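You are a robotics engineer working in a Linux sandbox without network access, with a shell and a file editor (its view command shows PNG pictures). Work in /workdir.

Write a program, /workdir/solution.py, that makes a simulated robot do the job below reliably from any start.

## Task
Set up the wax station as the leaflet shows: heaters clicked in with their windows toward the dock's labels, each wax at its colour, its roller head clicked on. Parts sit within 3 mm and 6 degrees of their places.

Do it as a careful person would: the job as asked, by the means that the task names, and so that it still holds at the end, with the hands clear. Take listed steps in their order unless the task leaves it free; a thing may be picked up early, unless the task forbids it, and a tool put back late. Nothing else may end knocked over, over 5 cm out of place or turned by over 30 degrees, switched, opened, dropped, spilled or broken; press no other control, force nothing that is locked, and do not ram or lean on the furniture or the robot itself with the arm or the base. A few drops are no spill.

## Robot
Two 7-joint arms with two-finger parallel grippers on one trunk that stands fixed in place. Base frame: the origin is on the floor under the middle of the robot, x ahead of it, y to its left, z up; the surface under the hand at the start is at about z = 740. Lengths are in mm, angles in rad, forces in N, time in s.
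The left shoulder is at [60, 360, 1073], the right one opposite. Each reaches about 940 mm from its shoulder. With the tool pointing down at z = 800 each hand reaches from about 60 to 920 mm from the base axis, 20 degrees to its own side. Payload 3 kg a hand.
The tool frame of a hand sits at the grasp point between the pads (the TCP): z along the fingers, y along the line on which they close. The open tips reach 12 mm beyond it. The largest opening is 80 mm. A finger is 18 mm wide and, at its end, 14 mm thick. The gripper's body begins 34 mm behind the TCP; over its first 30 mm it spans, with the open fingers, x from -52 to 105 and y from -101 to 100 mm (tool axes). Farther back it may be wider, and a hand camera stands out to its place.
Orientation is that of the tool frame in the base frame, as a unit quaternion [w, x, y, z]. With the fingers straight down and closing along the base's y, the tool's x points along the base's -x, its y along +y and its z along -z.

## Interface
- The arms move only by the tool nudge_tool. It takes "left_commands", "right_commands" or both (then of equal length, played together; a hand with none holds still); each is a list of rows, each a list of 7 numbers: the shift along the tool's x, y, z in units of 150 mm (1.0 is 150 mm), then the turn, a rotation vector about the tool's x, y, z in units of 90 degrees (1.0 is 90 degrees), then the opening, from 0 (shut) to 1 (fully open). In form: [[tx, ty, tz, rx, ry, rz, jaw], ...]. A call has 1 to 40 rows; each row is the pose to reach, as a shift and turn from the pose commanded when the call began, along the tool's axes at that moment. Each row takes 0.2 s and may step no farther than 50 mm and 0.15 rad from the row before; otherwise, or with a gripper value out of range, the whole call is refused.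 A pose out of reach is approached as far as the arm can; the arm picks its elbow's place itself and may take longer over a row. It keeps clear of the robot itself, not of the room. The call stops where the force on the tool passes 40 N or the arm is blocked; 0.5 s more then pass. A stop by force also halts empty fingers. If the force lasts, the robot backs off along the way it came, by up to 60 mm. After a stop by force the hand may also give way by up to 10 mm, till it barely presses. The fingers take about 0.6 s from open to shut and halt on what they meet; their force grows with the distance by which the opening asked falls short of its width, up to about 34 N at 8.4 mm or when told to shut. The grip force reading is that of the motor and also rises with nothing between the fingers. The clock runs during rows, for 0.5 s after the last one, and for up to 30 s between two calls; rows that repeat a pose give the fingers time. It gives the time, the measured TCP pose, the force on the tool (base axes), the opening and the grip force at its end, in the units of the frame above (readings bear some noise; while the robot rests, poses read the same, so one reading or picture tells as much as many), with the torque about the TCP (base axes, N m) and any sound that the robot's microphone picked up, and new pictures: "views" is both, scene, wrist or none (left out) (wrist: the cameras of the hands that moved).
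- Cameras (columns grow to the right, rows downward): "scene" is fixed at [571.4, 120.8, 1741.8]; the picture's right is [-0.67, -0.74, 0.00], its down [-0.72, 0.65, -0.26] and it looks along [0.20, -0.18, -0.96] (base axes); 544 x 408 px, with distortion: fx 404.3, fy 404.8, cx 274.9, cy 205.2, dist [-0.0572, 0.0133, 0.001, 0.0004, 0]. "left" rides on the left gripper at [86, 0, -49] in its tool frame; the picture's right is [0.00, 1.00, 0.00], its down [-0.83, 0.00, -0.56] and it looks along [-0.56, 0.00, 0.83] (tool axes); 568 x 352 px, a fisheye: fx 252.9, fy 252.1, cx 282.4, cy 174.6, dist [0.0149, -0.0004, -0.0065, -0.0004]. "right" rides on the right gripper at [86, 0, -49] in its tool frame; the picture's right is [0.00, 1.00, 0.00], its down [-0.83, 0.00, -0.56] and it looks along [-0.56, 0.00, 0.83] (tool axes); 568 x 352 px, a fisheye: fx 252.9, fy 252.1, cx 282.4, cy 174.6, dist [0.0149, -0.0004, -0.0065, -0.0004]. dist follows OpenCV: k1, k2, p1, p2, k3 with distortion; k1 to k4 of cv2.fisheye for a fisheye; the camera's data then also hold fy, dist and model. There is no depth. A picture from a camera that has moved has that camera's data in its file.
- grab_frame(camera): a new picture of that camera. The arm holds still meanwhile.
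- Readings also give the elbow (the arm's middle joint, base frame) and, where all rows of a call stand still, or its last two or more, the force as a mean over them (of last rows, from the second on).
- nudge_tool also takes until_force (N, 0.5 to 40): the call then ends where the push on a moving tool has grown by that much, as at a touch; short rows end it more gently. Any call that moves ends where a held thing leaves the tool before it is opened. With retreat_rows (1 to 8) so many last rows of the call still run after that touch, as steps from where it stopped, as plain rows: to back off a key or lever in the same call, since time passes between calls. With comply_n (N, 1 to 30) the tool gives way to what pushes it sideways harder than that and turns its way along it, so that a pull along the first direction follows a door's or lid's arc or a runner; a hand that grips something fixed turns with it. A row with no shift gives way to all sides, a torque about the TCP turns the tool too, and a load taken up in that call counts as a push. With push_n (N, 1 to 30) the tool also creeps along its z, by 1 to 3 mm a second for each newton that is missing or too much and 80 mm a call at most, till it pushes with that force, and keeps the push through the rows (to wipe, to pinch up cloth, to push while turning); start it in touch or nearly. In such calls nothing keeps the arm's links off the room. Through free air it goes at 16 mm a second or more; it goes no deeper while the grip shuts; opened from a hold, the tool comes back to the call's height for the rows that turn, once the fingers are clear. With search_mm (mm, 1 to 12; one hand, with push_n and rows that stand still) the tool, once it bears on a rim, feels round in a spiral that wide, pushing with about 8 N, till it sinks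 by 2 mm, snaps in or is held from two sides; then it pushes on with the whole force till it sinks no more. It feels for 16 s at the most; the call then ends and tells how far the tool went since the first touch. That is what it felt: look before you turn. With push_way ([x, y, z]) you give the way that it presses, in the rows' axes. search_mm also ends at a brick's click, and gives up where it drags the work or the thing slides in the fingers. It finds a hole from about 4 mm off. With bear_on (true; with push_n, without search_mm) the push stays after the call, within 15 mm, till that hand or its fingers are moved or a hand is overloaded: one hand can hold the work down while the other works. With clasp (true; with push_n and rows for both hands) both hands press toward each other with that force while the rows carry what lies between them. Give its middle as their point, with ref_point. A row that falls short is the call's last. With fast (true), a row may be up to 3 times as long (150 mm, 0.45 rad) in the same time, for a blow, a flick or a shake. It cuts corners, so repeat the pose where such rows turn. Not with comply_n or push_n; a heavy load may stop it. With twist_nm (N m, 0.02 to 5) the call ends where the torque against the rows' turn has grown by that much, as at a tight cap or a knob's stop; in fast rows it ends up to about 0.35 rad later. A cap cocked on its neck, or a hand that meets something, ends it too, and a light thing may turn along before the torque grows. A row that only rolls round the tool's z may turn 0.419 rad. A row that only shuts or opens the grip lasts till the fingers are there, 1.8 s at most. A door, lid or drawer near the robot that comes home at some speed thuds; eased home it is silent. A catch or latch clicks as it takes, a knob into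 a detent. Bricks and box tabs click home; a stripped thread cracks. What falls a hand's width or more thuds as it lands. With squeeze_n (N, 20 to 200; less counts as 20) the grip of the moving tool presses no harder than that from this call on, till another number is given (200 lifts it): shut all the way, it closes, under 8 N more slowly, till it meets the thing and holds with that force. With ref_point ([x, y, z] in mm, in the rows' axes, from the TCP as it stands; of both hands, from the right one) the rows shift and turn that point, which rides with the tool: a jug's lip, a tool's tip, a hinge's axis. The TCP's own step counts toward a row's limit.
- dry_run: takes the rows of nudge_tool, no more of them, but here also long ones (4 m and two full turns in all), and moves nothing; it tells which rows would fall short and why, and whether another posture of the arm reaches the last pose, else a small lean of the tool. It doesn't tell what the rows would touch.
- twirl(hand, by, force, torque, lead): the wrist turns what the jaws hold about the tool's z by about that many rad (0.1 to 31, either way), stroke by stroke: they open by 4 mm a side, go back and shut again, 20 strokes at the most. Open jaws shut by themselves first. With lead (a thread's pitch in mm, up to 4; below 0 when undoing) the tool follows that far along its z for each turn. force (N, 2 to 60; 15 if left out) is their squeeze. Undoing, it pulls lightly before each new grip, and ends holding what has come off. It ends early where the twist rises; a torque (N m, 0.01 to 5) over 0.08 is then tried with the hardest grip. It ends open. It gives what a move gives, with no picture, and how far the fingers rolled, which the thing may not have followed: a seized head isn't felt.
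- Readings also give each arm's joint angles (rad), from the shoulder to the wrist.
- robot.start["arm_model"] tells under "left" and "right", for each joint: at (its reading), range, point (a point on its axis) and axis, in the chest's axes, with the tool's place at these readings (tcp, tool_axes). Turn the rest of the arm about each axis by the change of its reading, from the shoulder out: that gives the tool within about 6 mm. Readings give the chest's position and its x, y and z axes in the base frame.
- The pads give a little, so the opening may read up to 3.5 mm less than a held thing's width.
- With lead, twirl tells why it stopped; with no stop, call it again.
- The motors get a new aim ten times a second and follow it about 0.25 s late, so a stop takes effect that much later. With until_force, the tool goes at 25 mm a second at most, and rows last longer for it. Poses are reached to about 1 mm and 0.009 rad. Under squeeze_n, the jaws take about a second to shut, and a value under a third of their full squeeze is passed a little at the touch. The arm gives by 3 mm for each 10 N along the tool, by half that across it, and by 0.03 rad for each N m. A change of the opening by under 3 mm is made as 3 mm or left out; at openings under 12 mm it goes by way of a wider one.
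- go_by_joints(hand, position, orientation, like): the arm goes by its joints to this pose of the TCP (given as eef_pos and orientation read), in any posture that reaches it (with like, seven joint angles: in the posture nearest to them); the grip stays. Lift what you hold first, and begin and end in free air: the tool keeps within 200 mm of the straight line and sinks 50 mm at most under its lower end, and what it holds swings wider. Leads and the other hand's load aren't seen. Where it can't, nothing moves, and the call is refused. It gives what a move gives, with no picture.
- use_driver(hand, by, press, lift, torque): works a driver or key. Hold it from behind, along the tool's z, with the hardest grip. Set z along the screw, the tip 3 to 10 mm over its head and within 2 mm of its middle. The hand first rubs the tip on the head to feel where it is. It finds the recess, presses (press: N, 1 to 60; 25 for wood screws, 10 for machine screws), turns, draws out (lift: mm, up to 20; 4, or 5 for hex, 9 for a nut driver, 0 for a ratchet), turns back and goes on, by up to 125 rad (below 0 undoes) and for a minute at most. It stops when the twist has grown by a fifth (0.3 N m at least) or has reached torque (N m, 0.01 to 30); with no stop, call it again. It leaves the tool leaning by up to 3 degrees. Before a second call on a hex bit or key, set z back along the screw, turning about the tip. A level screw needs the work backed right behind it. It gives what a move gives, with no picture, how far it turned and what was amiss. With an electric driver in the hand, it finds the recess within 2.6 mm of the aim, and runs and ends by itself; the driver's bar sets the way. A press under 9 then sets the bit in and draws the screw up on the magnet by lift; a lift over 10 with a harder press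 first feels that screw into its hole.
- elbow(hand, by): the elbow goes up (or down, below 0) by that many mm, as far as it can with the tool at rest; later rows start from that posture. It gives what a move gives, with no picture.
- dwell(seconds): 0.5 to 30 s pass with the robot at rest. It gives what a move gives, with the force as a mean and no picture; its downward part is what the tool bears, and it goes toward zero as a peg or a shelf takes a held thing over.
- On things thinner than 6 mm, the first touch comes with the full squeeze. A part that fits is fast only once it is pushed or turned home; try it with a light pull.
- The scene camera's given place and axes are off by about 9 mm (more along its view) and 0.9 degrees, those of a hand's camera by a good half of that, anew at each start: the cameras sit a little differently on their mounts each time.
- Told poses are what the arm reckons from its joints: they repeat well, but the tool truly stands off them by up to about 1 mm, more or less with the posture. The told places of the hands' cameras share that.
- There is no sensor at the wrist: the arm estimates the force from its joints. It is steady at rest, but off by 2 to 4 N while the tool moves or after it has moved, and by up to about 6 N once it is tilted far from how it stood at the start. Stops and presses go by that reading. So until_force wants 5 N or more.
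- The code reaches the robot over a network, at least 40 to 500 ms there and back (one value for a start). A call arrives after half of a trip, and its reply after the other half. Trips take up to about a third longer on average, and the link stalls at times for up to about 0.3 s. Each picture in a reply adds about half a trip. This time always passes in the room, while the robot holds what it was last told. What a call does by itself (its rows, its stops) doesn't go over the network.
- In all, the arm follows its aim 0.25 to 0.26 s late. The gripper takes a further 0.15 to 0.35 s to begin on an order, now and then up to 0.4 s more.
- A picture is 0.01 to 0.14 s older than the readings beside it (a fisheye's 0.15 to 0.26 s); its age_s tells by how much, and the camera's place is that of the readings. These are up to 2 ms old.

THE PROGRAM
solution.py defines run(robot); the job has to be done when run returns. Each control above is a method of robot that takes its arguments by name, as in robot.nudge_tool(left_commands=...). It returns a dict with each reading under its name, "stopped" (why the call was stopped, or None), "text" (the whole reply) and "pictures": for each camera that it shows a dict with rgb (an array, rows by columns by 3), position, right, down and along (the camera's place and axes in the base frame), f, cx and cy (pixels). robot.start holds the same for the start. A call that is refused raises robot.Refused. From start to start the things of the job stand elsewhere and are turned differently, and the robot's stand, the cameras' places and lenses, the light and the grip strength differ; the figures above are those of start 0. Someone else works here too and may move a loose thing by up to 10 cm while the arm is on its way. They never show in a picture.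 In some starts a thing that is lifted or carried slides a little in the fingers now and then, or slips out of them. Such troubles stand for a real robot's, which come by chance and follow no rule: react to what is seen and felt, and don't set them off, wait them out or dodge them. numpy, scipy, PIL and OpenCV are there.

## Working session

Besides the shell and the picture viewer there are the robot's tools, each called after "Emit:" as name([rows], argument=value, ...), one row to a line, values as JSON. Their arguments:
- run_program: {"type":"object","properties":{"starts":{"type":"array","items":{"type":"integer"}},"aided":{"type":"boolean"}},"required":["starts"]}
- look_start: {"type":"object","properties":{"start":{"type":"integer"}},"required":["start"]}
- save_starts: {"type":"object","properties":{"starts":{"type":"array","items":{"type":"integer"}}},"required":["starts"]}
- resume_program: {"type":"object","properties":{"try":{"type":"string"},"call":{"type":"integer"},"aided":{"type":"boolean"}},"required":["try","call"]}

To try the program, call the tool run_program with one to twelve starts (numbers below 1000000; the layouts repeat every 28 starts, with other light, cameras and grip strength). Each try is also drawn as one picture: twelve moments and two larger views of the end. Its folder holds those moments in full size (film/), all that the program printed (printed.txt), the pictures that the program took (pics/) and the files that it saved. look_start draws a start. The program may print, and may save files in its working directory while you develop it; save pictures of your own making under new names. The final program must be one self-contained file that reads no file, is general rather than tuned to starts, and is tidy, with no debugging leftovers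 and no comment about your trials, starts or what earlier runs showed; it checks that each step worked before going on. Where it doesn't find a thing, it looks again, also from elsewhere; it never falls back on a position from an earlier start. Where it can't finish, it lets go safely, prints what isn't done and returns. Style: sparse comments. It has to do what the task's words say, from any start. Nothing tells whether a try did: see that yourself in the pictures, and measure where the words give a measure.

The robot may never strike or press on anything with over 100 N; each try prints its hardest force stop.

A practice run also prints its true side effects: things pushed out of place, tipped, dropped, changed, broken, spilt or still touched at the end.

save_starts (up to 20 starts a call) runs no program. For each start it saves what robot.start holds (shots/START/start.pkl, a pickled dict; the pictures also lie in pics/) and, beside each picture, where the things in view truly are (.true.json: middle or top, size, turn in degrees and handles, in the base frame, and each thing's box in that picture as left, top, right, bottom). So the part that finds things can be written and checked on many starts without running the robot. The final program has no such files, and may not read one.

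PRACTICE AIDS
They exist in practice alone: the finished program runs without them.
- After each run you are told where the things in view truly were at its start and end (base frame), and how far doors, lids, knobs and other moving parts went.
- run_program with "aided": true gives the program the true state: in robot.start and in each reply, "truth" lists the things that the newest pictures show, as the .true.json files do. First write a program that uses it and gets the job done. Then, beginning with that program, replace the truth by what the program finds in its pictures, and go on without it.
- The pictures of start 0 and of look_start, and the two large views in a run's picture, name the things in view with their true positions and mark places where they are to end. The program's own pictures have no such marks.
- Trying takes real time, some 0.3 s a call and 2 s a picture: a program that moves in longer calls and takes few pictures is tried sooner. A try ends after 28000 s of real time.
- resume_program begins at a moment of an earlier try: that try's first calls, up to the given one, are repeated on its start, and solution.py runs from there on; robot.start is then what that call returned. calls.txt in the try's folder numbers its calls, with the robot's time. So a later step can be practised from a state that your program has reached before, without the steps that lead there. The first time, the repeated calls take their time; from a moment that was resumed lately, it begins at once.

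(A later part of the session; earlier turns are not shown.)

```bash
cd /workdir; dev/ev 025_start26 170 | head -80
```

```text
===== heater pink
 DROPPED heater 13 15 [817 70 895 ]
!! the heater slipped out at [811 47 895]
search heater 0.57 at [737 111 789] yaw 49 tilt 125 | err [-0 -0 0] yaw -133 tilt 56
search cover 0.68 at [691 156 772 ] yaw 70 tilt 0 | err [-1 0 0 ] yaw -110 tilt 0
plan heater left c5 az -46 t 30v L543 -> az 80 t 25^ L641 h80 to [774 246 748 ] up skew 0
!! the heater wasn't gripped
search heater 0.58 at [736 109 789] yaw 49 tilt 124 | err [-0 0 0] yaw -133 tilt 56
plan heater left c4 az -46 t 31v L542 -> az 80 t 25^ L589 h80 to [714 231 748 ] up skew 0
plan heater left c2 az-100 t 40^ L593 -> az -0 t 40^ L670 h103 SEAT
===== wax yellow
 DROPPED honey wax 8 21 [759 -88 832]
search honey wax 0.62 at [756 -227 806 ] yaw 83 tilt 0 | err [1 -1 0 ] yaw -96 tilt 0
plan honey wax right c3 az -7 t 25^ L548 -> az 40 t 25^ L674 h88 to [639 246 748 ] up skew 0
plan honey wax left c0 az 40 t 40^ L443 -> az -1 t 40^ L647 h90 SEAT
 in hand honey wax 0.36 0.88 SLID change [0 2 -24] [0 -0 -0] at [797 120 906] yaw -91 tilt 0 | err [-0 -0 -0] yaw -91 tilt 0
===== wax pink
 DROPPED rose wax 16 19 [799 13 895]
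!! the rose wax slipped out at [794 31 889]
search rose wax 0.60 at [741 -171 759] yaw -94 tilt 91 | err [0 1 0] yaw 86 tilt 90
plan cover right c4 az 6 t 5v L653 -> az 10 t 5v L598 h41 to [756 -383 740 ] up skew 0
 DROPPED cover 11 15 [756 -320 819]
search cover 0.04 at [643 130 847] yaw 10 tilt 32 | err [46 26 -75] yaw -110 tilt 0
search cover 0.00 none
search cover 0.03 at [618 223 786] yaw 135 tilt 51 | err [71 -66 -14] yaw -110 tilt 0
plan rose wax right c14 az-126 t 8v L654 -> az -90 t 5v L617 h54 to [756 -325 752] lying skew 0
!! the right hand met something on its way down
plan rose wax right c26 az-126 t 8v L654 -> az -90 t 5v L617 h54 to [756 -325 752] lying skew 15
!! the rose wax wasn't gripped
search rose wax 0.64 at [742 -171 761] yaw -93 tilt 91 | err [0 -0 -1] yaw 87 tilt 90
plan rose wax right c12 az 169 t 4v L644 -> az -90 t 5v L617 h54 to [756 -325 752] lying skew 0
!! the right hand met something on its way down
 in hand rose wax 0.15 0.78 SLID change [-0 -4 0] [0 0 -0] at [742 -172 778] yaw -93 tilt 92 | err [0 -0 -1] yaw 87 tilt 91
plan rose wax right c15 az 174 t 14v L680 -> az -90 t 15v L589 h53 to [726 -385 752] lying skew 0
 in hand rose wax 0.21 0.21 0.18 UNSEEN
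plan rose wax right c4 az 90 t 45^ L645 -> az -0 t 45v L649 h86 to [743 111 748 ] up skew 0
plan rose wax left c0 az -0 t 40^ L547 -> az -1 t 40^ L669 h90 SEAT
===== head pink
!! the pink head wasn't gripped
search pink head 0.80 at [721 -60 761] yaw 76 tilt 0 | err [-0 0 0] yaw -104 tilt 0
plan pink head left c5 az-104 t 5v L697 -> az-110 t 5v L610 h20 to [637 -23 748 ] up skew 0
!! things aren't where they were
search cover 0.57 at [733 26 772 ] yaw 86 tilt 0 | err [-0 0 0 ] yaw -93 tilt 0
plan pink head left c6 az 76 t 5^ L709 -> az 130 t 5^ L599 h20 to [638 36 748 ] up skew 0
plan pink head left c0 az 40 t 40^ L561 -> az -1 t 40^ L666 h18 SEAT
===== head green
 DROPPED green head 2 17 [652 145 830]
!! the green head slipped out at [668 128 830 ]
search green head 0.69 at [652 145 761] yaw 91 tilt 0 | err [-0 0 0] yaw -90 tilt 0
plan green head right c0 az 1 t 40^ L629 -> az 0 t 40^ L675 h18 SEAT
 in hand green head 0.26 0.79 SLID change [-0 0 -3] [-1 0 -0 ] at [818 -27 908] yaw -90 tilt 2 | err [1 -0 -0] yaw -90 tilt 1
===== cover pink
 DROPPED cover 4 16 [745 108 794]
!! the cover slipped out at [750 104 813]
search cover 0.58 at [741 112 772 ] yaw 78 tilt 0 | err [-0 -0 0 ] yaw -102 tilt 0
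plan cover left c0 az -12 t 35^ L558 -> az -1 t 35^ L671 h47 SEAT
===== cover green
!! no way was found 
search cover 0.06 at [592 274 774] yaw 167 tilt 105 | err [97 -117 -2] yaw -110 tilt 0
!! no way was found 
search cover 0.05 at [604 224 812] yaw 147 tilt 117 | err [85 -67 -40] yaw -110 tilt 0
!! no way was found 
search cover 0.09 at [594 254 770 ] yaw -94 tilt 150 | err [96 -97 2 ] yaw -110 tilt 0
!! no way was found 
```

```bash
cd /workdir; cat dev/src/10_geom.py dev/src/20_vision.py
```

```text
"""Sets up the wax station: heaters, waxes, roller heads, covers and oil, in the leaflet's order.

Poses are 4 x 4 matrices in the base frame, in mm. A part's own frame has its origin in the
middle of its foot, x along its width, z up, and its front toward -y.
"""
import collections
import contextlib
import functools
import itertools

import cv2
import numpy as np
from scipy.ndimage import maximum_filter1d
from scipy.optimize import least_squares
from scipy.spatial import ConvexHull
from scipy.spatial.transform import Rotation

X, Y, Z = np.eye(3)


# ---------------------------------------------------------------- poses

def pose(rotation=None, at=(0, 0, 0)):
    T = np.eye(4)
    if rotation is not None:
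        T[:3, :3] = rotation
    T[:3, 3] = at
    return T


def turn(axis, degrees):
    return Rotation.from_rotvec(np.radians(degrees) * np.asarray(axis, float)).as_matrix()


def inverse(T):
    return pose(T[:3, :3].T, -T[:3, :3].T @ T[:3, 3])


def apply(T, points):
    return np.asarray(points, float) @ T[:3, :3].T + T[:3, 3]


def shifted(T, by):
    return pose(T[:3, :3], T[:3, 3] + by)


def twist(six):
    return pose(Rotation.from_rotvec(six[3:]).as_matrix(), six[:3])


def untwist(T):
    return np.r_[T[:3, 3], Rotation.from_matrix(T[:3, :3]).as_rotvec()]


def degrees_between(A, B):
    return np.degrees(np.arccos(np.clip((np.trace(A[:3, :3].T @ B[:3, :3]) - 1) / 2, -1, 1)))


def heading(vector):
    return np.degrees(np.arctan2(vector[1], vector[0]))


def wrapped(degrees, period=360.0):
    return (degrees + period / 2) % period - period / 2


def unit(v):
    return v / (np.linalg.norm(v, axis=-1, keepdims=True) + 1e-12)


def box_corners(low, high):
    return np.array(list(itertools.product(*zip(low, high))), float)


def grid(low, high, pitch):
    """Points on the level z = 0."""
    return np.array(list(itertools.product(np.arange(low[0], high[0], pitch),
                                           np.arange(low[1], high[1], pitch), [0.0])))


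# ---------------------------------------------------------------- shapes

COLOURS = ["green", "pink", "red", "yellow", "blue", "purple", "white", "pale", "clear", "shade"]


def ring(width, depth, radius, at=(0, 0, 0), axes=(X, Y), steps=4):
    """A rounded rectangle, counter-clockwise about axes[0] x axes[1]."""
    points = []
    for k, (sx, sy) in enumerate(((1, 1), (-1, 1), (-1, -1), (1, -1))):
        for a in np.radians(90 * k + np.linspace(0, 90, steps + 1)):
            u = sx * (width / 2 - radius) + radius * np.cos(a)
            v = sy * (depth / 2 - radius) + radius * np.sin(a)
            points.append(np.asarray(at) + u * axes[0] + v * axes[1])
    return np.array(points)


def loft(*sections, steps=4):
    """Corners of a solid with the sections (height, width, depth, corner radius)."""
    return np.vstack([ring(w, d, r, (0, 0, z), steps=steps) for z, w, d, r in sections])


class Solid:
    """A convex piece of a shape."""

    def __init__(self, corners, colour, weight=1.0):
        hull = ConvexHull(corners)
        self.corners = corners[hull.vertices]
        self.planes = np.unique(hull.equations.round(4), axis=0)
        self.colour, self.weight = colour, weight

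    def outside(self, points):
        return (points @ self.planes[:, :3].T + self.planes[:, 3]).max(-1)

    def span(self, eye, points):
        """Where the rays from the eye (0) to the points (1) enter and leave the solid."""
        start = self.planes[:, :3] @ eye + self.planes[:, 3]
        rate = (points - eye) @ self.planes[:, :3].T
        rate[np.abs(rate) < 1e-9] = 1e-9
        t = -start / rate
        return np.where(rate < 0, t, -np.inf).max(1), np.where(rate > 0, t, np.inf).min(1)


class Mark:
    """An outline on a face of a shape, with the given colour inside it."""

    def __init__(self, points, normal, colour, weight=1.0):
        self.points, self.normal, self.colour, self.weight = points, normal, colour, weight


class Shape:
    def __init__(self, kind, colour, solids, marks=()):
        self.kind, self.colour, self.solids, self.marks = kind, colour, solids, marks
        corners = np.vstack([solid.corners for solid in solids])
        self.low, self.high = corners.min(0), corners.max(0)
        self.size, self.middle = self.high - self.low, (self.high + self.low) / 2
        self.corners = corners[ConvexHull(corners).vertices]
        self.paint = self.painted_points()

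    def outside(self, points):
        return np.min([solid.outside(points) for solid in self.solids], axis=0)

    def painted_points(self, count=700):
        """Points all over the surface, with their normals and colours."""
        random = np.random.default_rng(0)
        hulls = [ConvexHull(solid.corners) for solid in self.solids]
        faces = np.vstack([hull.points[hull.simplices] for hull in hulls])
        normals = np.vstack([hull.equations[:, :3] for hull in hulls])
        plain = [solid.colour for solid, hull in zip(self.solids, hulls) for _ in hull.simplices]
        areas = np.linalg.norm(np.cross(faces[:, 1] - faces[:, 0], faces[:, 2] - faces[:, 0]), axis=1)
        chosen = random.choice(len(faces), count, p=areas / areas.sum())
        points = np.einsum("nk,nki->ni", random.dirichlet((1, 1, 1), count), faces[chosen])
        normals = normals[chosen]
        colours = np.array([COLOURS.index(self.colour_at(p, normal, plain[k]))
                            for p, normal, k in zip(points, normals, chosen)])
        keep = (self.outside(points + normals) > 0.5) & (colours != COLOURS.index("shade"))
        if self.kind == "cover":
            keep &= normals[:, 2] > -0.9
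        return points[keep], normals[keep], colours[keep]

    def colour_at(self, point, normal, plain):
        for mark in self.marks:
            low, high = mark.points.min(0) - 1, mark.points.max(0) + 1
            if normal @ mark.normal > 0.9 and np.all((low <= point) & (point <= high)):
                return mark.colour
        return plain


SLOT_X = {"yellow": -105.0, "pink": -30.0, "green": 45.0, "blue": 115.0}
SLOT_Y, SLOT_FLOOR, DOCK_TOP = 4.4, 18.0, 36.0
WAXES = {"yellow": "honey", "pink": "rose", "green": "aloe"}


def dock_shape():
    marks = []
    for colour, x in SLOT_X.items():
        marks.append(Mark(ring(57.8, 21, 6, (x, -32, DOCK_TOP)), Z, colour))
        size = (35.2, 35.2, 17.6) if colour == "blue" else (61.4, 37.6, 7)
        marks.append(Mark(ring(*size, (x, SLOT_Y, DOCK_TOP), steps=6), Z, "shade"))
    body = loft((0, 299.3, 99.2, 15.5), (34.5, 299.3, 99.2, 15.5), (36, 297, 97, 14))
    return Shape("dock", "purple", [Solid(body, "purple", 0.3)], marks)


def heater_shape():
    body = loft((0, 59.6, 35.8, 5.3), (100, 59.6, 35.8, 5.3))
    mouth = Mark(ring(50.2, 25.3, 3, (0, 0, 100)), Z, "shade")
    window = Mark(ring(11.4, 50.3, 5.7, (0, -18, 63), (X, Z)), -Y, "shade", 0.5)
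    return Shape("heater", "pale", [Solid(body, "pale")], [mouth, window])


def wax_shape(colour):
    body = loft((0, 49.2, 24.2, 2.6), (107.6, 49.2, 24.2, 2.6))
    neck = loft((107.6, 36.6, 13, 2), (116, 36.6, 13, 2))
    labels = [Mark(ring(40.2, 31, 0.5, (0, 12.1 * side, 19.5), (-side * X, Z), 1), side * Y, "white")
              for side in (-1, 1)]
    return Shape("wax", colour, [Solid(body, colour), Solid(neck, colour)], labels)


def head_shape(colour, roller):
    body = loft((0, 46.4, 22.1, 3.5), (12.3, 46.4, 22.1, 3.5), (19.2, min(roller + 6, 45), 12.5, 1))
    wheel = np.vstack([ring(11, 11, 5.5, (x, 0, 22.3), (Y, Z)) for x in (-roller / 2, roller / 2)])
    return Shape("head", colour, [Solid(body, colour), Solid(wheel, "white")])


def cover_shape():
    body = loft((0, 55.8, 30.6, 4.7), (46, 55.8, 30.6, 4.7), (48, 52, 26.6, 2.7))
    rim = [Mark(ring(55.8, 30.6, 4.7), -Z, "clear"), Mark(ring(52.4, 27.2, 3), -Z, "shade", 0.5)]
    return Shape("cover", "clear", [Solid(body, "clear")], rim)


def bottle_shape():
    bands = ((((0, 32), (2, 34.4), (24, 34.4)), "blue"), (((24, 34.4), (70, 34.4)), "white"),
             (((70, 34.4), (84, 34.4), (94, 19)), "blue"), (((94, 20.6), (112, 20.6)), "white"))
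    return Shape("bottle", "blue", [
        Solid(loft(*[(z, d, d, d / 2) for z, d in sections], steps=6), colour)
        for sections, colour in bands])


DOCK, HEATER, COVER, BOTTLE = dock_shape(), heater_shape(), cover_shape(), bottle_shape()
TRAY = Shape("tray", "red", [Solid(loft((0, 92, 82, 8), (24, 100, 90, 10)), "red")])
BOARD = Shape("board", "shade", [Solid(loft((-8, 650, 340, 14), (0, 650, 340, 14)), "shade")])
WAX = {colour: wax_shape(colour) for colour in WAXES}
HEAD = {colour: head_shape(colour, roller)
        for colour, roller in (("yellow", 40.2), ("pink", 24.8), ("green", 14))}

# In the dock's frame: the board under it, and the stretch of the table where things may be.
BOARD_AT = pose(at=(0, -85, 0))
WORKTOP = np.array([(-470.0, -275.0), (560.0, 120.0)])


# ---------------------------------------------------------------- pictures

MOUNT = pose(np.c_[Y, turn(Y, -34.2) @ -X, turn(Y, -34.2) @ Z], (86, 0, -49))

# For each colour, the mix of R, G and B that rises on entering it.
TINTS = {
    "green": (-0.8, 1.6, -0.8), "pink": (1.3, -1.2, -0.1), "yellow": (0.8, 0.3, -1.1),
    "blue": (-1.2, 0.1, 1.1), "purple": (0.7, -1.7, 1.0), "white": (0.3, 0.3, 0.4),
    "pale": (0.3, 0.3, 0.4), "shade": (-0.33, -0.34, -0.33), "clear": (0.6, 0.7, 0.7),
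    "red": (1.3, -0.8, -0.5),
}
# Hue with its spread, then the least and the most saturation.
HUES = {"green": (114, 35, 0.25, 2), "pink": (-9, 22, 0.2, 0.56), "red": (4, 18, 0.5, 2),
        "yellow": (38, 17, 0.38, 2), "blue": (205, 25, 0.24, 2), "purple": (280, 32, 0.1, 0.5)}


class Camera:
    def __init__(self):
        self.error = np.eye(4)


class View:
    def __init__(self, picture, camera, opening):
        self.camera, self.opening = camera, opening
        self.rgb = picture["rgb"].astype(np.float32)
        self.smooth = cv2.GaussianBlur(self.rgb, (0, 0), 0.7)
        axes = np.c_[picture["right"], picture["down"], picture["along"]]
        self.told = pose(Rotation.from_matrix(axes).as_matrix(), picture["position"])
        self.tool = self.told @ inverse(MOUNT)
        self.focal = np.array([picture["f"], picture["fy"]])
        self.centre = np.array([picture["cx"], picture["cy"]])
        self.dist = np.array(picture["dist"])
        self.grey, self.colours, self.mask = None, None, None
        self.balance(None)

    @property
    def pose(self):
        return self.told @ self.camera.error

    def bend(self, angle):
        return angle * np.polyval(np.r_[self.dist[::-1], 1], angle * angle)

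    def project(self, points):
        T = self.pose
        c = (points - T[:3, 3]) @ T[:3, :3]
        r = np.hypot(c[..., 0], c[..., 1]) + 1e-9
        scale = self.bend(np.minimum(np.arctan2(r, c[..., 2]), 1.5)) / r
        return self.centre + self.focal * c[..., :2] * scale[..., None]

    def rays(self, pixels):
        q = (np.asarray(pixels, float) - self.centre) / self.focal
        r = np.linalg.norm(q, axis=-1, keepdims=True) + 1e-9
        angle = r
        for _ in range(4):
            angle = angle - (self.bend(angle) - r)
        return np.concatenate([q / r * np.sin(angle), np.cos(angle)], -1) @ self.pose[:3, :3].T

    def on_level(self, pixels, z):
        eye, rays = self.pose[:3, 3], self.rays(pixels)
        return eye + rays * ((z - eye[2]) / np.minimum(rays[..., 2:], -1e-3))

    def draw(self, mask, corners, value):
        """Fills the outline of a convex piece, which the lens bends."""
        between = (corners[:, None] + corners[None]).reshape(-1, 3) / 2
        cv2.fillConvexPoly(mask, cv2.convexHull(self.project(between).round().astype(np.int32)), value)

    def balance(self, dock):
        """Masks the hand and reads the colours, with the dark board as their measure."""
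        self.mask = np.zeros(self.rgb.shape[:2], np.uint8)
        cv2.circle(self.mask, tuple(self.centre.astype(int).tolist()), 272, 1, -1)
        for corners in hand_outline(self.opening):
            self.draw(self.mask, apply(self.tool, corners), 0)
        self.mask[:3] = self.mask[-3:] = self.mask[:, :3] = self.mask[:, -3:] = 0
        colours = self.smooth[self.mask > 0][::40]
        low, high = 10, 35
        if dock is not None:
            pixels = self.project(apply(dock @ BOARD_AT, grid(BOARD.low + 10, BOARD.high - 10, 10)))
            if self.shows(pixels).sum() > 100:
                colours, low, high = sample(self.smooth, pixels[self.shows(pixels)]), 15, 70
        colours = colours[np.argsort(colours.sum(1))]
        self.grey = np.median(colours[len(colours) * low // 100:len(colours) * high // 100], 0) + 1
        self.colours = colour_maps(self.smooth / self.grey)
        if dock is not None:
            pixels = np.dstack(np.mgrid[:self.mask.shape[0]:4, :self.mask.shape[1]:4][::-1])
            ground = apply(inverse(dock), self.on_level(pixels, dock[2, 3]))[..., :2]
            beyond = np.any((ground < WORKTOP[0]) | (ground > WORKTOP[1]), -1)
            beyond = cv2.resize(beyond.astype(np.uint8), self.mask.shape[::-1]) > 0
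            self.colours[beyond, len(HUES):] = np.minimum(self.colours[beyond, len(HUES):], 0.5)

    def shows(self, pixels):
        return sample(self.mask, pixels, cv2.INTER_NEAREST) > 0


def ramp(value, middle, width):
    return np.clip(0.5 + (value - middle) / width, 0, 1)


def colour_maps(rgb):
    """How much each pixel looks like each of COLOURS, from 0 to 1."""
    hue, saturation, _ = np.moveaxis(cv2.cvtColor(rgb, cv2.COLOR_RGB2HSV), 2, 0)
    light = rgb.mean(2) + 0.01
    warm = (rgb[..., 0] - rgb[..., 2]) / light
    greenish = (rgb[..., 1] - (rgb[..., 0] + rgb[..., 2]) / 2) / light
    maps = [ramp(spread - np.abs(wrapped(hue - middle)), 0, 8) * ramp(saturation, least, 0.06)
            * ramp(-saturation, -most, 0.06) * ramp(light, 0.45, 0.2)
            for middle, spread, least, most in HUES.values()]
    plain = ramp(0.078 - np.abs(greenish), 0, 0.04)
    whiteness = (light + 6 * np.clip(warm, 0, 0.1)) * ramp(-saturation, -0.3, 0.1)
    white, pale = ramp(whiteness, 1.65, 0.3), ramp(whiteness, 1.3, 0.6)
    around = np.where((plain > 0.5) & (saturation < 0.12), light, 1).astype(np.float32)
    around = cv2.resize(cv2.blur(around, (5, 5)), None, fx=0.25, fy=0.25)
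    around = cv2.morphologyEx(around, cv2.MORPH_OPEN, np.ones((25, 25), np.uint8))
    around = cv2.resize(cv2.blur(around, (9, 9)), light.shape[::-1])
    clear = ramp(light / np.maximum(around, 0.95), 1.25, 0.25) * ramp(-np.abs(warm), -0.09, 0.05)
    maps += [white * plain, pale * plain, clear * plain * ramp(-light, -2.3, 0.4), ramp(-light, -1.3, 0.4)]
    return np.dstack(maps).astype(np.float32)


def sample(image, pixels, how=cv2.INTER_LINEAR):
    flat = np.asarray(pixels, np.float32).reshape(-1, 2)
    if not len(flat):
        return np.zeros(pixels.shape[:-1] + image.shape[2:], image.dtype)
    padded = np.resize(flat, (-(-len(flat) // 256), 256, 2))
    values = cv2.remap(image, padded, None, how, borderValue=0)
    return values.reshape((-1,) + image.shape[2:])[:len(flat)].reshape(
        pixels.shape[:-1] + image.shape[2:])


def hand_outline(opening):
    """What the hand's camera sees of the hand, as convex pieces in the tool frame."""
    pieces = [box_corners((-25, y, -45), (25, y + 20, -32)) for y in range(-100, 100, 20)]
    for side in (-1, 1):
        for low, high in (((-10, 0, -8), (10, 16, 13)), ((-11, 4, -22), (11, 23, -6)),
                          ((-12, 6, -36), (12, 29, -20))):
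            pieces.append((box_corners(low, high) + Y * opening / 2) * (1, side, 1))
    return pieces


# ---------------------------------------------------------------- fitting shapes to edges

def along_outline(points, eye, spacing):
    """Evenly spaced points on a closed outline, as seen from the eye, and their tangents."""
    ends = np.roll(points, -1, 0)
    seen = np.linalg.norm(unit(ends - eye) - unit(points - eye), axis=1)
    total = np.r_[0, np.cumsum(seen)]
    stops = np.arange(spacing / 2, total[-1], spacing)
    k = np.searchsorted(total, stops, "right") - 1
    share = ((stops - total[k]) / seen[k])[:, None]
    return points[k] + share * (ends[k] - points[k]), unit(ends[k] - points[k])


def outline(shape, eye, spacing):
    """A shape's visible edges: points, outward normals, tints and weights, in its own frame."""
    found = []
    for solid in shape.solids:
        inner = solid.corners.mean(0)
        look = unit(inner - eye)
        across = unit(np.cross(look, (0.31, 0.89, 0.33)))
        rays = solid.corners - eye
        flat = rays @ np.c_[across, np.cross(look, across)] / np.maximum(rays @ look, 1)[:, None]
        hull = cv2.convexHull(flat.astype(np.float32), returnPoints=False)[:, 0]
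        found.append((solid, inner, *along_outline(solid.corners[hull], eye, spacing)))
    for mark in shape.marks:
        inner = mark.points.mean(0)
        if unit(eye - inner) @ mark.normal > min(0.2, np.linalg.norm(eye - inner) / 2000):
            found.append((mark, inner, *along_outline(mark.points, eye, spacing)))
    edges = []
    for source, inner, points, tangents in found:
        keep = np.ones(len(points), bool)
        for solid in shape.solids:
            if solid is not source:
                enter, leave = solid.span(eye, points)
                merges = isinstance(source, Solid) and solid.colour == source.colour
                keep &= (enter >= leave) | ((enter > 0.99) & (not merges))
        normals = unit(np.cross(tangents, points - eye))
        normals *= np.sign(np.sum(normals * (points - inner), 1))[:, None]
        rest = np.tile(np.r_[TINTS[source.colour], source.weight], (len(points), 1))
        edges.append(np.c_[points, normals, rest][keep])
    edges = np.vstack(edges)
    return edges[:, :3], edges[:, 3:6], edges[:, 6:9], edges[:, 9]


def hidden(eye, points, things, see_through=("cover",), margin=1.0):
    """Which points the things, each (shape, pose), hide from the eye."""
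    covered = np.zeros(len(points), bool)
    for shape, T in things:
        if shape.kind in see_through:
            continue
        back = inverse(T)
        start, rays = apply(back, eye), (points - eye) @ back[:3, :3].T + 1e-9
        a, b = (shape.low - margin - start) / rays, (shape.high + margin - start) / rays
        enter, leave = np.minimum(a, b).max(1), np.maximum(a, b).min(1)
        slack = (2 + 2 * margin) / np.linalg.norm(rays, axis=1)
        covered |= (enter < leave) & (leave > 0) & (enter < 1 - slack)
    return covered


class Edges:
    """Where a picture shows the edges of posed shapes, as offsets along the edges' normals."""

    def __init__(self, view, group, reach, others=()):
        eye = view.pose[:3, 3]
        columns = []
        for k, (shape, T) in enumerate(group):
            points, normals, tints, weights = outline(shape, apply(inverse(T), eye), 0.01)
            points, normals = apply(T, points), normals @ T[:3, :3].T
            keep = ~hidden(eye, points, [*group[:k], *group[k + 1:], *others])
            columns.append(np.c_[points, normals, tints, weights][keep])
        table = np.vstack(columns)
        pixels = view.project(table[:, :3])
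        step = view.project(table[:, :3] + table[:, 3:6]) - pixels
        keep = view.shows(pixels + 2 * unit(step)) & view.shows(pixels - 2 * unit(step))
        table, self.pixels, step = table[keep], pixels[keep], step[keep]
        self.points, self.normals, self.trust = table[:, :3], table[:, 3:6], table[:, 9]
        self.scale, self.way = np.linalg.norm(step, axis=1), unit(step)
        self.offset, self.strength = self.search(view, table[:, 6:9], reach)

    def search(self, view, tints, reach):
        stops = np.arange(-reach - 1.5, reach + 1.51, 0.5)
        lines = self.pixels[:, None] + stops[:, None] * self.way[:, None]
        side = 1.2 * self.way[:, None, ::-1] * (1, -1)
        colours = sum(sample(view.smooth, lines + k * side) for k in (-1, 0, 1)) / 3
        fall = (colours[:, :-4] - colours[:, 4:]) * (90 / view.grey)
        stops = stops[2:-2]
        size = np.linalg.norm(fall, axis=2)
        strength = np.maximum(np.einsum("nsc,nc->ns", fall, tints), 0) + 0.15 * size
        a, b, c = strength[:, :-2], strength[:, 1:-1], strength[:, 2:]
        stops = stops[1:-1]
        peaks = (b >= a) & (b > c) & view.shows(lines[:, 3:-3])
        merit = np.where(peaks, b * np.exp(-0.7 * (stops / reach) ** 2), 0)
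        rows, best = np.arange(len(merit)), merit.argmax(1)
        a, b, c = a[rows, best], b[rows, best], c[rows, best]
        offset = stops[best] + 0.25 * np.clip((a - c) / np.minimum(a - 2 * b + c, -1e-6), -1, 1)
        return offset, np.where(peaks[rows, best], b, 0)

    def firmness(self):
        return self.trust * np.clip((self.strength - 5) / 15, 0, 1)


Fit = collections.namedtuple("Fit", "motion support length information")


def fit(group, views, frame, slack, reaches=(10, 6, 4, 3, 2, 2), others=()):
    """Moves a rigid group of (shape, pose) onto the edges in the views.

    slack tells how far it may shift (mm) along and turn (degrees) about the axes of frame.
    Gives the motion, the share of its edges that were found, their length in the pictures and
    the motion's information matrix.
    """
    prior = np.diag(np.r_[slack[:3], np.radians(slack[3:])] ** -2.0)
    change, motion, information, support = np.zeros(6), np.eye(4), prior, 0.0
    for reach in reaches:
        moved = [(shape, motion @ T) for shape, T in group]
        seen = [Edges(view, moved, reach, others) for view in views]
        points, normals, scale, offset, firm, trust = (np.concatenate(column) for column in zip(*[
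            (e.points, e.normals, e.scale, e.offset, e.firmness(), e.trust) for e in seen]))
        if len(points) < 8:
            return Fit(motion, 0.0, 0.0, prior)
        origin = apply(motion, frame[:3, 3])
        J = np.c_[normals @ frame[:3, :3], np.cross(points - origin, normals) @ frame[:3, :3]]
        J *= scale[:, None]
        step = np.zeros(6)
        for width in reach * np.array([0.8, 0.5, 0.35, 0.25]):
            weight = firm / (1 + ((offset - J @ step) / width) ** 2) ** 2 / (0.5 + width) ** 2
            information = J.T @ (J * weight[:, None]) + prior
            step = np.linalg.solve(information, J.T @ (weight * offset) - prior @ change)
        change = change + step
        motion = frame @ twist(change) @ inverse(frame)
        support = np.sum(firm * np.exp(-((offset - J @ step) / 1.2) ** 2)) / np.sum(trust)
    return Fit(motion, support, np.sum(trust), information)


def calibrate(views, dock, height_doubt):
    """Finds the dock's pose and the hand cameras' mounting errors from many views of the dock."""
    cameras = list(dict.fromkeys(view.camera for view in views))
    wobble = np.diag(np.r_[[0.4] * 3, [0.0012] * 3] ** 2)
    for reaches in ((18, 12, 8, 5, 3), (5, 3, 2, 2)):
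        sights = []
        for view in views:
            frame = shifted(dock, Z * DOCK_TOP)
            found = fit([(DOCK, dock)], [view], frame, (15, 15, 15, 2, 2, 4), reaches)
            if found.support > 0.4:
                root = np.linalg.inv(np.linalg.cholesky(np.linalg.inv(found.information) + wobble))
                sights.append((view, inverse(view.pose) @ found.motion @ frame, root))

        def misses(x):
            top = shifted(dock, Z * DOCK_TOP) @ twist(x[:6])
            errors = x[6:].reshape(-1, 6)
            rows = [x[:6] / (50, 50, height_doubt, 0.001, 0.001, 0.1),
                    (errors / (5, 5, 5, 0.008, 0.008, 0.008)).ravel()]
            for view, seen, root in sights:
                error = twist(errors[cameras.index(view.camera)])
                rows.append(root @ untwist(inverse(top) @ view.told @ error @ seen))
            return np.concatenate(rows)

        x = np.zeros(6 + 6 * len(cameras))
        x = least_squares(misses, x, loss="soft_l1", f_scale=2.0, x_scale="jac").x
        top = shifted(dock, Z * DOCK_TOP) @ twist(x[:6])
        dock = pose(turn(Z, heading(top[:3, 0])), top[:3, 3] - Z * DOCK_TOP)
        for camera, error in zip(cameras, x[6:].reshape(-1, 6)):
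            camera.error = twist(error)
    return dock, [view for view, _, _ in sights]
```

```bash
cd /workdir; cat dev/src/30_find.py; cat dev/debug.py | head -70
```

```text
# ---------------------------------------------------------------- finding shapes by their colours

UPRIGHT = [np.eye(3)]
ON_FACE, ON_BACK, ON_SIDE, ON_TOP = turn(X, 90), turn(X, -90), turn(Y, 90), turn(X, 180)
TOPPLED = {"heater": [ON_FACE, ON_BACK, ON_SIDE], "wax": [ON_FACE, ON_SIDE], "bottle": [ON_FACE],
           "head": [ON_FACE, turn(X, 118), ON_SIDE], "cover": [ON_FACE, ON_SIDE, ON_TOP]}


def free_masks(views, things):
    """For each view, the pixels that neither the hand, the dock's labels nor the known parts fill."""
    masks = [view.mask.copy() for view in views]
    for shape, T in things:
        boxes = [(shape.low - 1, shape.high + 1)]
        if shape is DOCK:
            boxes = [(mark.points.min(0) - 2, mark.points.max(0) + 2)
                     for mark in shape.marks if mark.colour != "shade"]
        for (view, mask), box in itertools.product(zip(views, masks), boxes):
            view.draw(mask, apply(T, box_corners(*box)), 0)
    return masks


def rivals(shape, things, T=None):
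    """The things that look like the shape, and those that stand high enough to hide it at a pose."""
    lowest = np.inf if T is None else apply(T, shape.corners)[:, 2].min()
    return [(other, place) for other, place in things
            if other is DOCK or other.colour == shape.colour
            or apply(place, other.corners)[:, 2].max() > lowest + 5]


def pixel_indices(view, points):
    pixels = np.clip(view.project(points).round(), 0, np.array(view.mask.shape[::-1]) - 1)
    return pixels[..., 1].astype(int), pixels[..., 0].astype(int)


def agreement(shape, poses, views, masks, count=None):
    """For each pose, the area whose colours bear the shape out, less the rest; and both together."""
    points, normals, colours = (column[:count] for column in shape.paint)
    points = points @ poses[:, :3, :3].transpose(0, 2, 1) + poses[:, None, :3, 3]
    normals = normals @ poses[:, :3, :3].transpose(0, 2, 1)
    if shape.kind == "cover":  # only its level faces catch the light
        normals = Z * (np.abs(normals[..., 2:]) > 0.55)
    score, area = np.zeros((2, len(poses)))
    for view, mask in zip(views, masks):
        toward = view.pose[:3, 3] - points.mean(1)
        weights = np.einsum("npi,ni->np", normals, toward / np.sum(toward ** 2, 1)[:, None])
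        n, p = np.nonzero(weights > 0)
        rows, columns = pixel_indices(view, points[n, p])
        weights = weights[n, p] * mask[rows, columns] * 300 / len(colours)
        score += np.bincount(n, weights * (2 * view.colours[rows, columns, colours[p]] - 1), len(poses))
        area += np.bincount(n, weights, len(poses))
    return score, area


def likely_spots(shape, levels, spots, views, masks, count):
    """The spots over which the views agree on the shape's colour at these heights."""
    around = np.array([turn(Z, 135 * k)[0] for k in range(len(levels))])
    points = spots[:, None] + np.outer(levels, Z) + 0.4 * shape.size.min() * around
    own, white = COLOURS.index(shape.colour), COLOURS.index("white")
    share = 0.5 if white in shape.paint[2] else 0.0
    total, seen = np.zeros((2, len(spots)))
    for view, mask in zip(views, masks):
        rows, columns = pixel_indices(view, points)
        like = np.maximum(view.colours[rows, columns, own], share * view.colours[rows, columns, white])
        total += np.mean(mask[rows, columns] * like, 1)
        seen += np.mean(mask[rows, columns], 1)
    merit = total / (seen + 0.5)
    best = np.argsort(-merit)[:count]
    return spots[best[merit[best] > 0.25]]


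def resting(shape, rotation, spot):
    """The pose of a shape that is turned so and rests with its middle over the spot."""
    height = np.max((shape.middle - shape.corners) @ rotation[2])
    return pose(rotation, spot + Z * height - rotation @ shape.middle)


def distinct(shape, poses, views, masks, count):
    """The best of the poses that are all unlike each other."""
    scores, found = agreement(shape, poses, views, masks, 400)[0], []
    for k in np.argsort(-scores):
        if len(found) == count or scores[k] < max(0.4 * scores.max(), 0):
            break
        if all(np.linalg.norm(apply(poses[k], shape.middle) - apply(T, shape.middle)) > 14
               or degrees_between(poses[k], T) > 30 for T in found):
            found.append(poses[k])
    return found


def climb(shape, T, views, masks):
    """Slides and turns a resting shape to where it explains more of the colours."""
    for step in (8, 8, 5, 3, 2):
        middle = apply(T, shape.middle)
        poses = np.array([pose(turn(Z, 2 * yaw), middle + (x, y, 0)) @ shifted(T, -middle)
                          for x, y, yaw in itertools.product((-step, 0, step), repeat=3)])
        T = poses[agreement(shape, poses, views, masks, 300)[0].argmax()]
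    return T


def tumble(shape, T, views, masks):
    """Like climb, for a shape that is free to rise and to lean."""
    random = np.random.default_rng(0)
    for step in (8, 8, 6, 6, 4, 4, 3, 2):
        middle = pose(at=apply(T, shape.middle))
        changes = random.normal(0, 0.5 * step, (80, 6)) * np.r_[1, 1, 1, np.radians([3, 3, 3])]
        poses = np.array([T, *(middle @ twist(change) @ inverse(middle) @ T for change in changes)])
        T = poses[agreement(shape, poses, views, masks, 300)[0].argmax()]
    return T


def best_of(shape, poses, improve, views, masks, count):
    """The poses that explain the most of the colours, once they are improved."""
    if not poses:
        return []
    poses = np.array(poses)
    poses = poses[np.argsort(-agreement(shape, poses, views, masks, 90)[0])[:500]]
    poses = [improve(shape, T, views, masks) for T in distinct(shape, poses, views, masks, count + 2)]
    return distinct(shape, np.array(poses), views, masks, count) if poses else []


def resting_guesses(shape, postures, spots, views, masks, count):
    poses = []
    for posture in postures:
        levels = np.full(4, 0.98) if shape.kind == "cover" else np.linspace(0.15, 0.95, 8)
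        levels = levels * np.ptp(shape.corners @ posture[2])
        period = 180 if abs(posture[2, 2]) > 0.9 and shape.kind != "dock" else 360
        turned = [resting(shape, turn(Z, yaw) @ posture, 0) for yaw in range(0, period, 12)]
        poses += [shifted(T, spot) for spot in likely_spots(shape, levels, spots, views, masks, 160)
                  for T in turned]
    return best_of(shape, poses, climb, views, masks, count)


def leaning_guesses(shape, spots, views, masks, count):
    middles = (spots[:, None] + np.outer(np.arange(16, 170, 8), Z)).reshape(-1, 3)
    levels = np.linspace(-0.3, 0.3, 6) * shape.size.min()
    middles = likely_spots(shape, levels, middles, views, masks, 60)
    turns = Rotation.random(200 * len(middles) + 1, random_state=0).as_matrix()
    poses = [pose(R, middle - R @ shape.middle) for R, middle in zip(turns, np.repeat(middles, 200, 0))]
    return best_of(shape, poses, tumble, views, masks, count)


def nearest_views(shape, T, views, others, count):
    """The views that show the most of a shape."""
    points = apply(T, shape.paint[0][:60])
    merits = [np.mean(view.shows(view.project(points)) & ~hidden(view.pose[:3, 3], points, others))
              / np.linalg.norm(view.pose[:3, 3] - T[:3, 3]) for view in views]
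    return [views[k] for k in np.argsort(merits)[::-1][:count] if merits[k] > 0]


def flipped(shape, T, axis):
    """A pose turned half round about one of the shape's own axes."""
    return T @ pose(turn(axis, 180), shape.middle) @ pose(at=-shape.middle)


# A heater's dark openings: the face's normal, the axis of the flip that puts the opposite face
# in its place, and points in the opening, each with two on the wall beside it.
Opening = collections.namedtuple("Opening", "normal axis points")
OPENINGS = [Opening(Z, Y, [(x, y, 100) for y in range(-9, 10, 3) for x in (0, -27.5, 27.5)]
                    + [(x, y, 100) for x in range(-18, 19, 6) for y in (0, -15.3, 15.3)]),
            Opening(-Y, Z, [(x, -18, z) for z in range(46, 82, 5) for x in (0, -11, 11)])]


def opening_evidence(opening, T, views, others):
    """Above zero where the views show a heater's opening on the face where the pose has it."""
    evidence = 0.0
    for view, (sign, T) in itertools.product(views, ((1, T), (-1, flipped(HEATER, T, opening.axis)))):
        points = apply(T, opening.points)
        eye, pixels = view.pose[:3, 3], view.project(points)
        toward = eye - points.mean(0)
        weight = T[:3, :3] @ opening.normal @ unit(toward) - 0.15
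        seen = (view.shows(pixels) & ~hidden(eye, points, others)).reshape(-1, 3).all(1)
        if weight > 0 and seen.any():
            light = sample(view.smooth, pixels).mean(1).reshape(-1, 3)[seen] + 1
            darker = np.clip(1 - light[:, 0] / light[:, 1:].min(1), 0, 0.3)
            evidence += sign * weight * np.sum(darker - 0.12) * 300 / np.linalg.norm(toward)
    return evidence


def rim_evidence(T, views, others):
    """How plainly the views show a cover's bright rim at the end where the pose has its mouth."""
    if T[2, 2] > 0.7:
        return 0.01
    rim = np.array([(*(side * np.array(point)), 0, *(side * normal)) for side in (-1, 1) for point, normal in
                    [((x, 15), Y) for x in range(-18, 19, 6)] + [((27.5, y), X) for y in range(-8, 9, 4)]])
    if T[2, 2] < -0.7:
        points, inward = rim[:, :3], -rim[:, 3:]
    else:
        points, inward = rim[rim[:, 3:] @ T[2, :3] > 0.6, :3], Z[None]
    lines = apply(T, points[:, None] + np.arange(-7.0, 10)[:, None] * inward[:, None])
    ridges = [0.0]
    for view in nearest_views(COVER, T, views, others, 4):
        pixels = view.project(lines)
        seen = view.shows(pixels).all(1) & ~hidden(view.pose[:3, 3], lines[:, 7], others)
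        if seen.sum() > 2:
            light = sample(view.smooth, pixels[seen]).mean(2) + 1
            ridge = np.max(light[:, 4:-4] / np.maximum(light[:, :-8], light[:, 8:]), 1) - 1
            ridges.append(min(np.median(ridge), 0.3))
    return np.mean(ridges)


def is_upright(T):
    return T[2, 2] > 0.99


class Part:
    def __init__(self, shape, name):
        self.shape, self.name = shape, name
        self.pose, self.found, self.seated, self.home = None, False, False, False
        self.searches, self.evidence = 0, np.zeros(len(OPENINGS))

    def orient(self, views, others):
        """Flips a heater's pose where the views show its ends or its faces swapped."""
        for k, opening in enumerate(OPENINGS if self.shape is HEATER else []):
            self.evidence[k] += opening_evidence(opening, self.pose, views, others)
            if self.evidence[k] < 0:
                self.pose, self.evidence[k] = flipped(HEATER, self.pose, opening.axis), -self.evidence[k]


class Scene:
    """What is known of the things on the table."""

    def __init__(self, dock):
        self.site = dock  # where the dock stood at first, which tells where the board is
        self.dock = dock
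        self.parts = [Part(TRAY, "scrap tray"),
                      *(Part(WAX[colour], f"{wax} wax") for colour, wax in WAXES.items()),
                      Part(BOTTLE, "oil bottle"), *(Part(HEATER, "heater") for _ in WAXES),
                      *(Part(HEAD[colour], f"{colour} roller head") for colour in WAXES),
                      *(Part(COVER, "cover") for _ in WAXES)]

    def known(self, but=None):
        return [part for part in self.parts if part.found and part is not but]

    def things(self, but=None):
        return [(DOCK, self.dock)] + [(part.shape, part.pose) for part in self.known(but)]

    def move_dock(self, motion):
        def moved(T):
            return pose(turn(Z, heading(motion[:3, :3] @ T[:3, 0])), (*(motion @ T)[:2, 3], T[2, 3]))

        self.dock = moved(self.dock)
        for part in self.parts:
            if part.seated:
                part.pose = moved(part.pose)

    def floor(self):
        return [(BOARD.low, BOARD.high, self.site @ BOARD_AT),
                ((-900, -700, -60), (900, 500, BOARD.low[2]), self.site)]

    def backdrop(self):
        """The room behind the dock, where the leaflet stands."""
        return [((-450, WORKTOP[1, 1], 0), (450, 400, 300), self.site)]

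    def ground(self, points):
        """The height of the dock, the board or the table under the points."""
        def over(shape, T):
            return np.all(np.abs(apply(inverse(T), points)[..., :2]) < shape.high[:2], -1)

        return (self.site[2, 3] + DOCK_TOP * over(DOCK, self.dock)
                - BOARD.size[2] * ~over(BOARD, self.site @ BOARD_AT))

    def spots(self, pitch):
        spots = apply(self.site, grid(*WORKTOP, pitch))
        spots[:, 2] = self.ground(spots)
        return spots

    def stands(self, T):
        return is_upright(T) and abs(T[2, 3] - self.ground(T[:3, 3])) < 9

    def refine(self, shape, T, views, others, sag=(3, 4, 4)):
        """Fits a loose shape to the views. Gives its pose and how well they bear it out."""
        views = nearest_views(shape, T, views, others, 5)
        if not views:
            return T, 0.0
        first = T
        for reaches in ((9, 6, 4), (3, 2, 2)):
            slack = (8, 8, *((0.5, 0.3, 0.3) if self.stands(T) else sag), 16)
            motion, support, *_ = fit([(shape, T)], views, pose(at=apply(T, shape.middle)), slack,
                                      reaches, others)
            T = motion @ T
            if self.stands(T):
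                middle = apply(T, shape.middle)
                T = pose(turn(Z, heading(T[:3, 0])), (*middle[:2], self.ground(middle)))
            if shape is COVER:
                other = flipped(COVER, T, X)
                if rim_evidence(other, views, others) > rim_evidence(T, views, others) + 0.03:
                    T = other
        if shape is BOTTLE:  # its outline doesn't tell how it is turned about its axis
            T = T @ pose(turn(Z, heading(T[:3, :2].T @ first[:3, 0])))
        if shape is COVER and T[2, 2] < -0.9:  # on its top it has next to no colour
            return T, support
        score, area = agreement(shape, T[None], views, free_masks(views, rivals(shape, others, T)))
        return T, support * np.clip(0.5 + 0.5 * score[0] / (area[0] + 0.01), 0, 1)

    def has_room(self, shape, T, others):
        """Tells whether a pose is neither sunk into the table nor inside the dock or a heater."""
        middle = apply(T, shape.middle)
        return (apply(T, shape.corners)[:, 2].min() > self.site[2, 3] + BOARD.low[2] - 8
                and all(other.outside(apply(inverse(place), middle)) > -4
                        for other, place in others if other in (DOCK, HEATER)))

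    def guesses(self, shape, views, others):
        """Rounds of poses to try, each with its odds and how far it may be off in height and lean."""
        masks, spots = free_masks(views, others), self.spots(5)
        for other, T in others:
            spots = spots[other.outside(apply(inverse(T), spots + Z * 12)) > 5]
        yield 1.0, (3, 4, 4), resting_guesses(shape, UPRIGHT, spots, views, masks, 4)
        if shape is not TRAY:
            yield 0.85, (3, 4, 4), resting_guesses(shape, TOPPLED[shape.kind], spots, views, masks, 4)
            masks = free_masks(views, rivals(shape, others))
            yield 0.75, (8, 12, 12), leaning_guesses(shape, self.spots(10), views, masks, 8)

    def search(self, shape, views, others):
        """The pose of a shape anywhere among the others, and how sure it is."""
        best = None, 0.0
        for odds, sag, guesses in self.guesses(shape, views, others):
            for guess in guesses:
                T, sureness = self.refine(shape, guess, views, others, sag)
                if shape is COVER and not is_upright(T):
                    sureness *= np.clip(0.5 + 5 * rim_evidence(T, views, others), 0.5, 1)
                if sureness * odds > best[1] and self.has_room(shape, T, others):
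                    best = T, sureness * odds
            if best[1] > 0.55:
                break
        T, sureness = best
        if T is not None and shape is BOTTLE and is_upright(T):
            T = pose(self.dock[:3, :3], T[:3, 3])
        return T, sureness


def rough_dock(views):
    spots = grid((450, -500), (1100, 500), 8) + Z * 748
    found = resting_guesses(DOCK, UPRIGHT, spots, views, free_masks(views, []), 2)
    fits = [(fit([(DOCK, T)], views, T, (20, 20, 5, 1, 1, 10), (20, 14, 10, 6, 4, 3)), T) for T in found]
    fits = [(support, motion @ T) for (motion, support, *_), T in fits if support > 0.4]
    return max(fits, key=lambda found: found[0])[1] if fits else None


import pickle, atexit, sys as _sys
np.set_printoptions(precision=1, suppress=True, linewidth=220)
DBG = dict(truth={}, shots=[], robot=None, fine=[], last=[])
def log(*a, level=0):
    line = ' '.join(str(x) for x in a)
    open('fine.txt', 'a').write(line + '\n')
    pass
def fmt(T):
    v = untwist(T); return '%s %s' % (v[:3], np.degrees(v[3:]))
def _match(shape, name):
    k = {'dock': 'dock', 'heater': 'roll-on', 'cover': 'cover', 'bottle': 'bottle', 'tray': 'tray'}.get(shape.kind)
    if shape.kind == 'wax': k = WAXES[shape.colour] + ' wax'
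    if shape.kind == 'head': k = shape.colour + ' roller'
    return k in name
def compare(shape, T):
    if T is None: return 'none'
    m = apply(T, shape.middle); L = [t for t in DBG['last'] + list(DBG['truth'].values()) if _match(shape, t['name'])]
    tilt = np.degrees(np.arccos(np.clip(T[2, 2], -1, 1)))
    s = 'at %s yaw %.0f tilt %.0f' % (m, heading(T[:3, 0]), tilt)
    if not L: return s
    t = min(L, key=lambda t: np.linalg.norm(m - t['centre']))
    return s + ' | true-me %s yaw %.0f tilt %s' % (t['centre'] - m, t['yaw'], t['tilt'])
def truth_of(arm, shape, T):
    if not DBG['truth']: return ''
    DBG['robot'].grab_frame(camera=arm.name)
    return compare(shape, T)
def describe(m):
    f = lambda T: 'az%4.0f t%3.0f%s L%.0f' % (heading(T[:3, 2]), np.degrees(np.arccos(-T[2, 2])), '^' if T[2, 0] > 0 else 'v', np.linalg.norm(wrists(m.arm, T[None])[0] - m.arm.shoulder))
    return '%s c%.1f %s -> %s h%.0f %s' % (m.arm.name, m.cost, f(m.start @ m.grasp), f(m.end @ m.grasp), m.grasp[2, 3], 'SEAT' if m.seats else 'to %s %s skew %d' % (m.end[:3, 3], 'up' if is_upright(m.end) else 'lying', m.skew))
class spy:
    def __init__(s, robot):
        s.r = robot; DBG['robot'] = s; s.open = {h: robot.start[h + '_opening'] for h in ('left', 'right')}; s.n = 0
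    def __getattr__(s, n): return getattr(s.r, n)
    def nudge_tool(s, **k):
        r = s.r.nudge_tool(**k); s.n += 1
        for h in s.open: s.open[h] = r[h + '_opening']
        return r
    def go_by_joints(s, **k):
        s.n += 1; return s.r.go_by_joints(**k)
    def dry_run(s, **k):
        s.n += 1; r = s.r.dry_run(**k)
        if 'every row is in reach' not in r: log('    dry run:', r['text'][:300])
        return r
    def grab_frame(s, camera):
        r = s.r.grab_frame(camera=camera); s.n += 1
        DBG['last'] = r.get('truth') or []
        for t in DBG['last']: DBG['truth'][(t['name'], tuple(t['centre']))] = t
        log('    [shot %d call %d]' % (len(DBG['shots']), s.n), level=1)
        DBG['shots'].append(0)
        with open('shots.pk', 'ab') as f:
            pickle.dump(dict(cam=camera, pic=r['pictures'][camera], truth=r.get('truth'), read={camera + '_opening': s.open[camera]}), f)
        return r
def checkpoint(job):
    sc = job.scene; P = sc.parts
    st = dict(site=sc.site, dock=sc.dock, parts=[{k: v for k, v in p.__dict__.items() if k != 'shape'} for p in P],
              stacks={c: {k: P.index(p) for k, p in s.items()} for c, s in job.stacks.items()},
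              cams=[a.camera.error for a in job.arms], jaws=[a.jaw for a in job.arms], tools=[a.tool for a in job.arms])
    DBG['robot'].dwell(seconds=0.5); DBG['robot'].n += 1
    pickle.dump(st, open('state_%d.pk' % DBG['robot'].n, 'wb')); log('  CHECKPOINT', DBG['robot'].n, level=1)
def restore(job):
    if DBG['robot'].start['clock'] < 1: return False
    import base64
    st = pickle.loads(base64.b64decode(RESUME[1])); DBG['robot'].n = RESUME[0]
    print('restored', [a.tool[:3, 3] - T[:3, 3] for a, T in zip(job.arms, st['tools'])])
    job.scene = sc = Scene(st['site']); sc.dock = st['dock']
    for p, d in zip(sc.parts, st['parts']): p.__dict__.update(d)
    job.stacks = {c: {k: sc.parts[i] for k, i in s.items()} for c, s in st['stacks'].items()}
    for a, e, j in zip(job.arms, st['cams'], st['jaws']): a.camera.error, a.jaw = e, j
```

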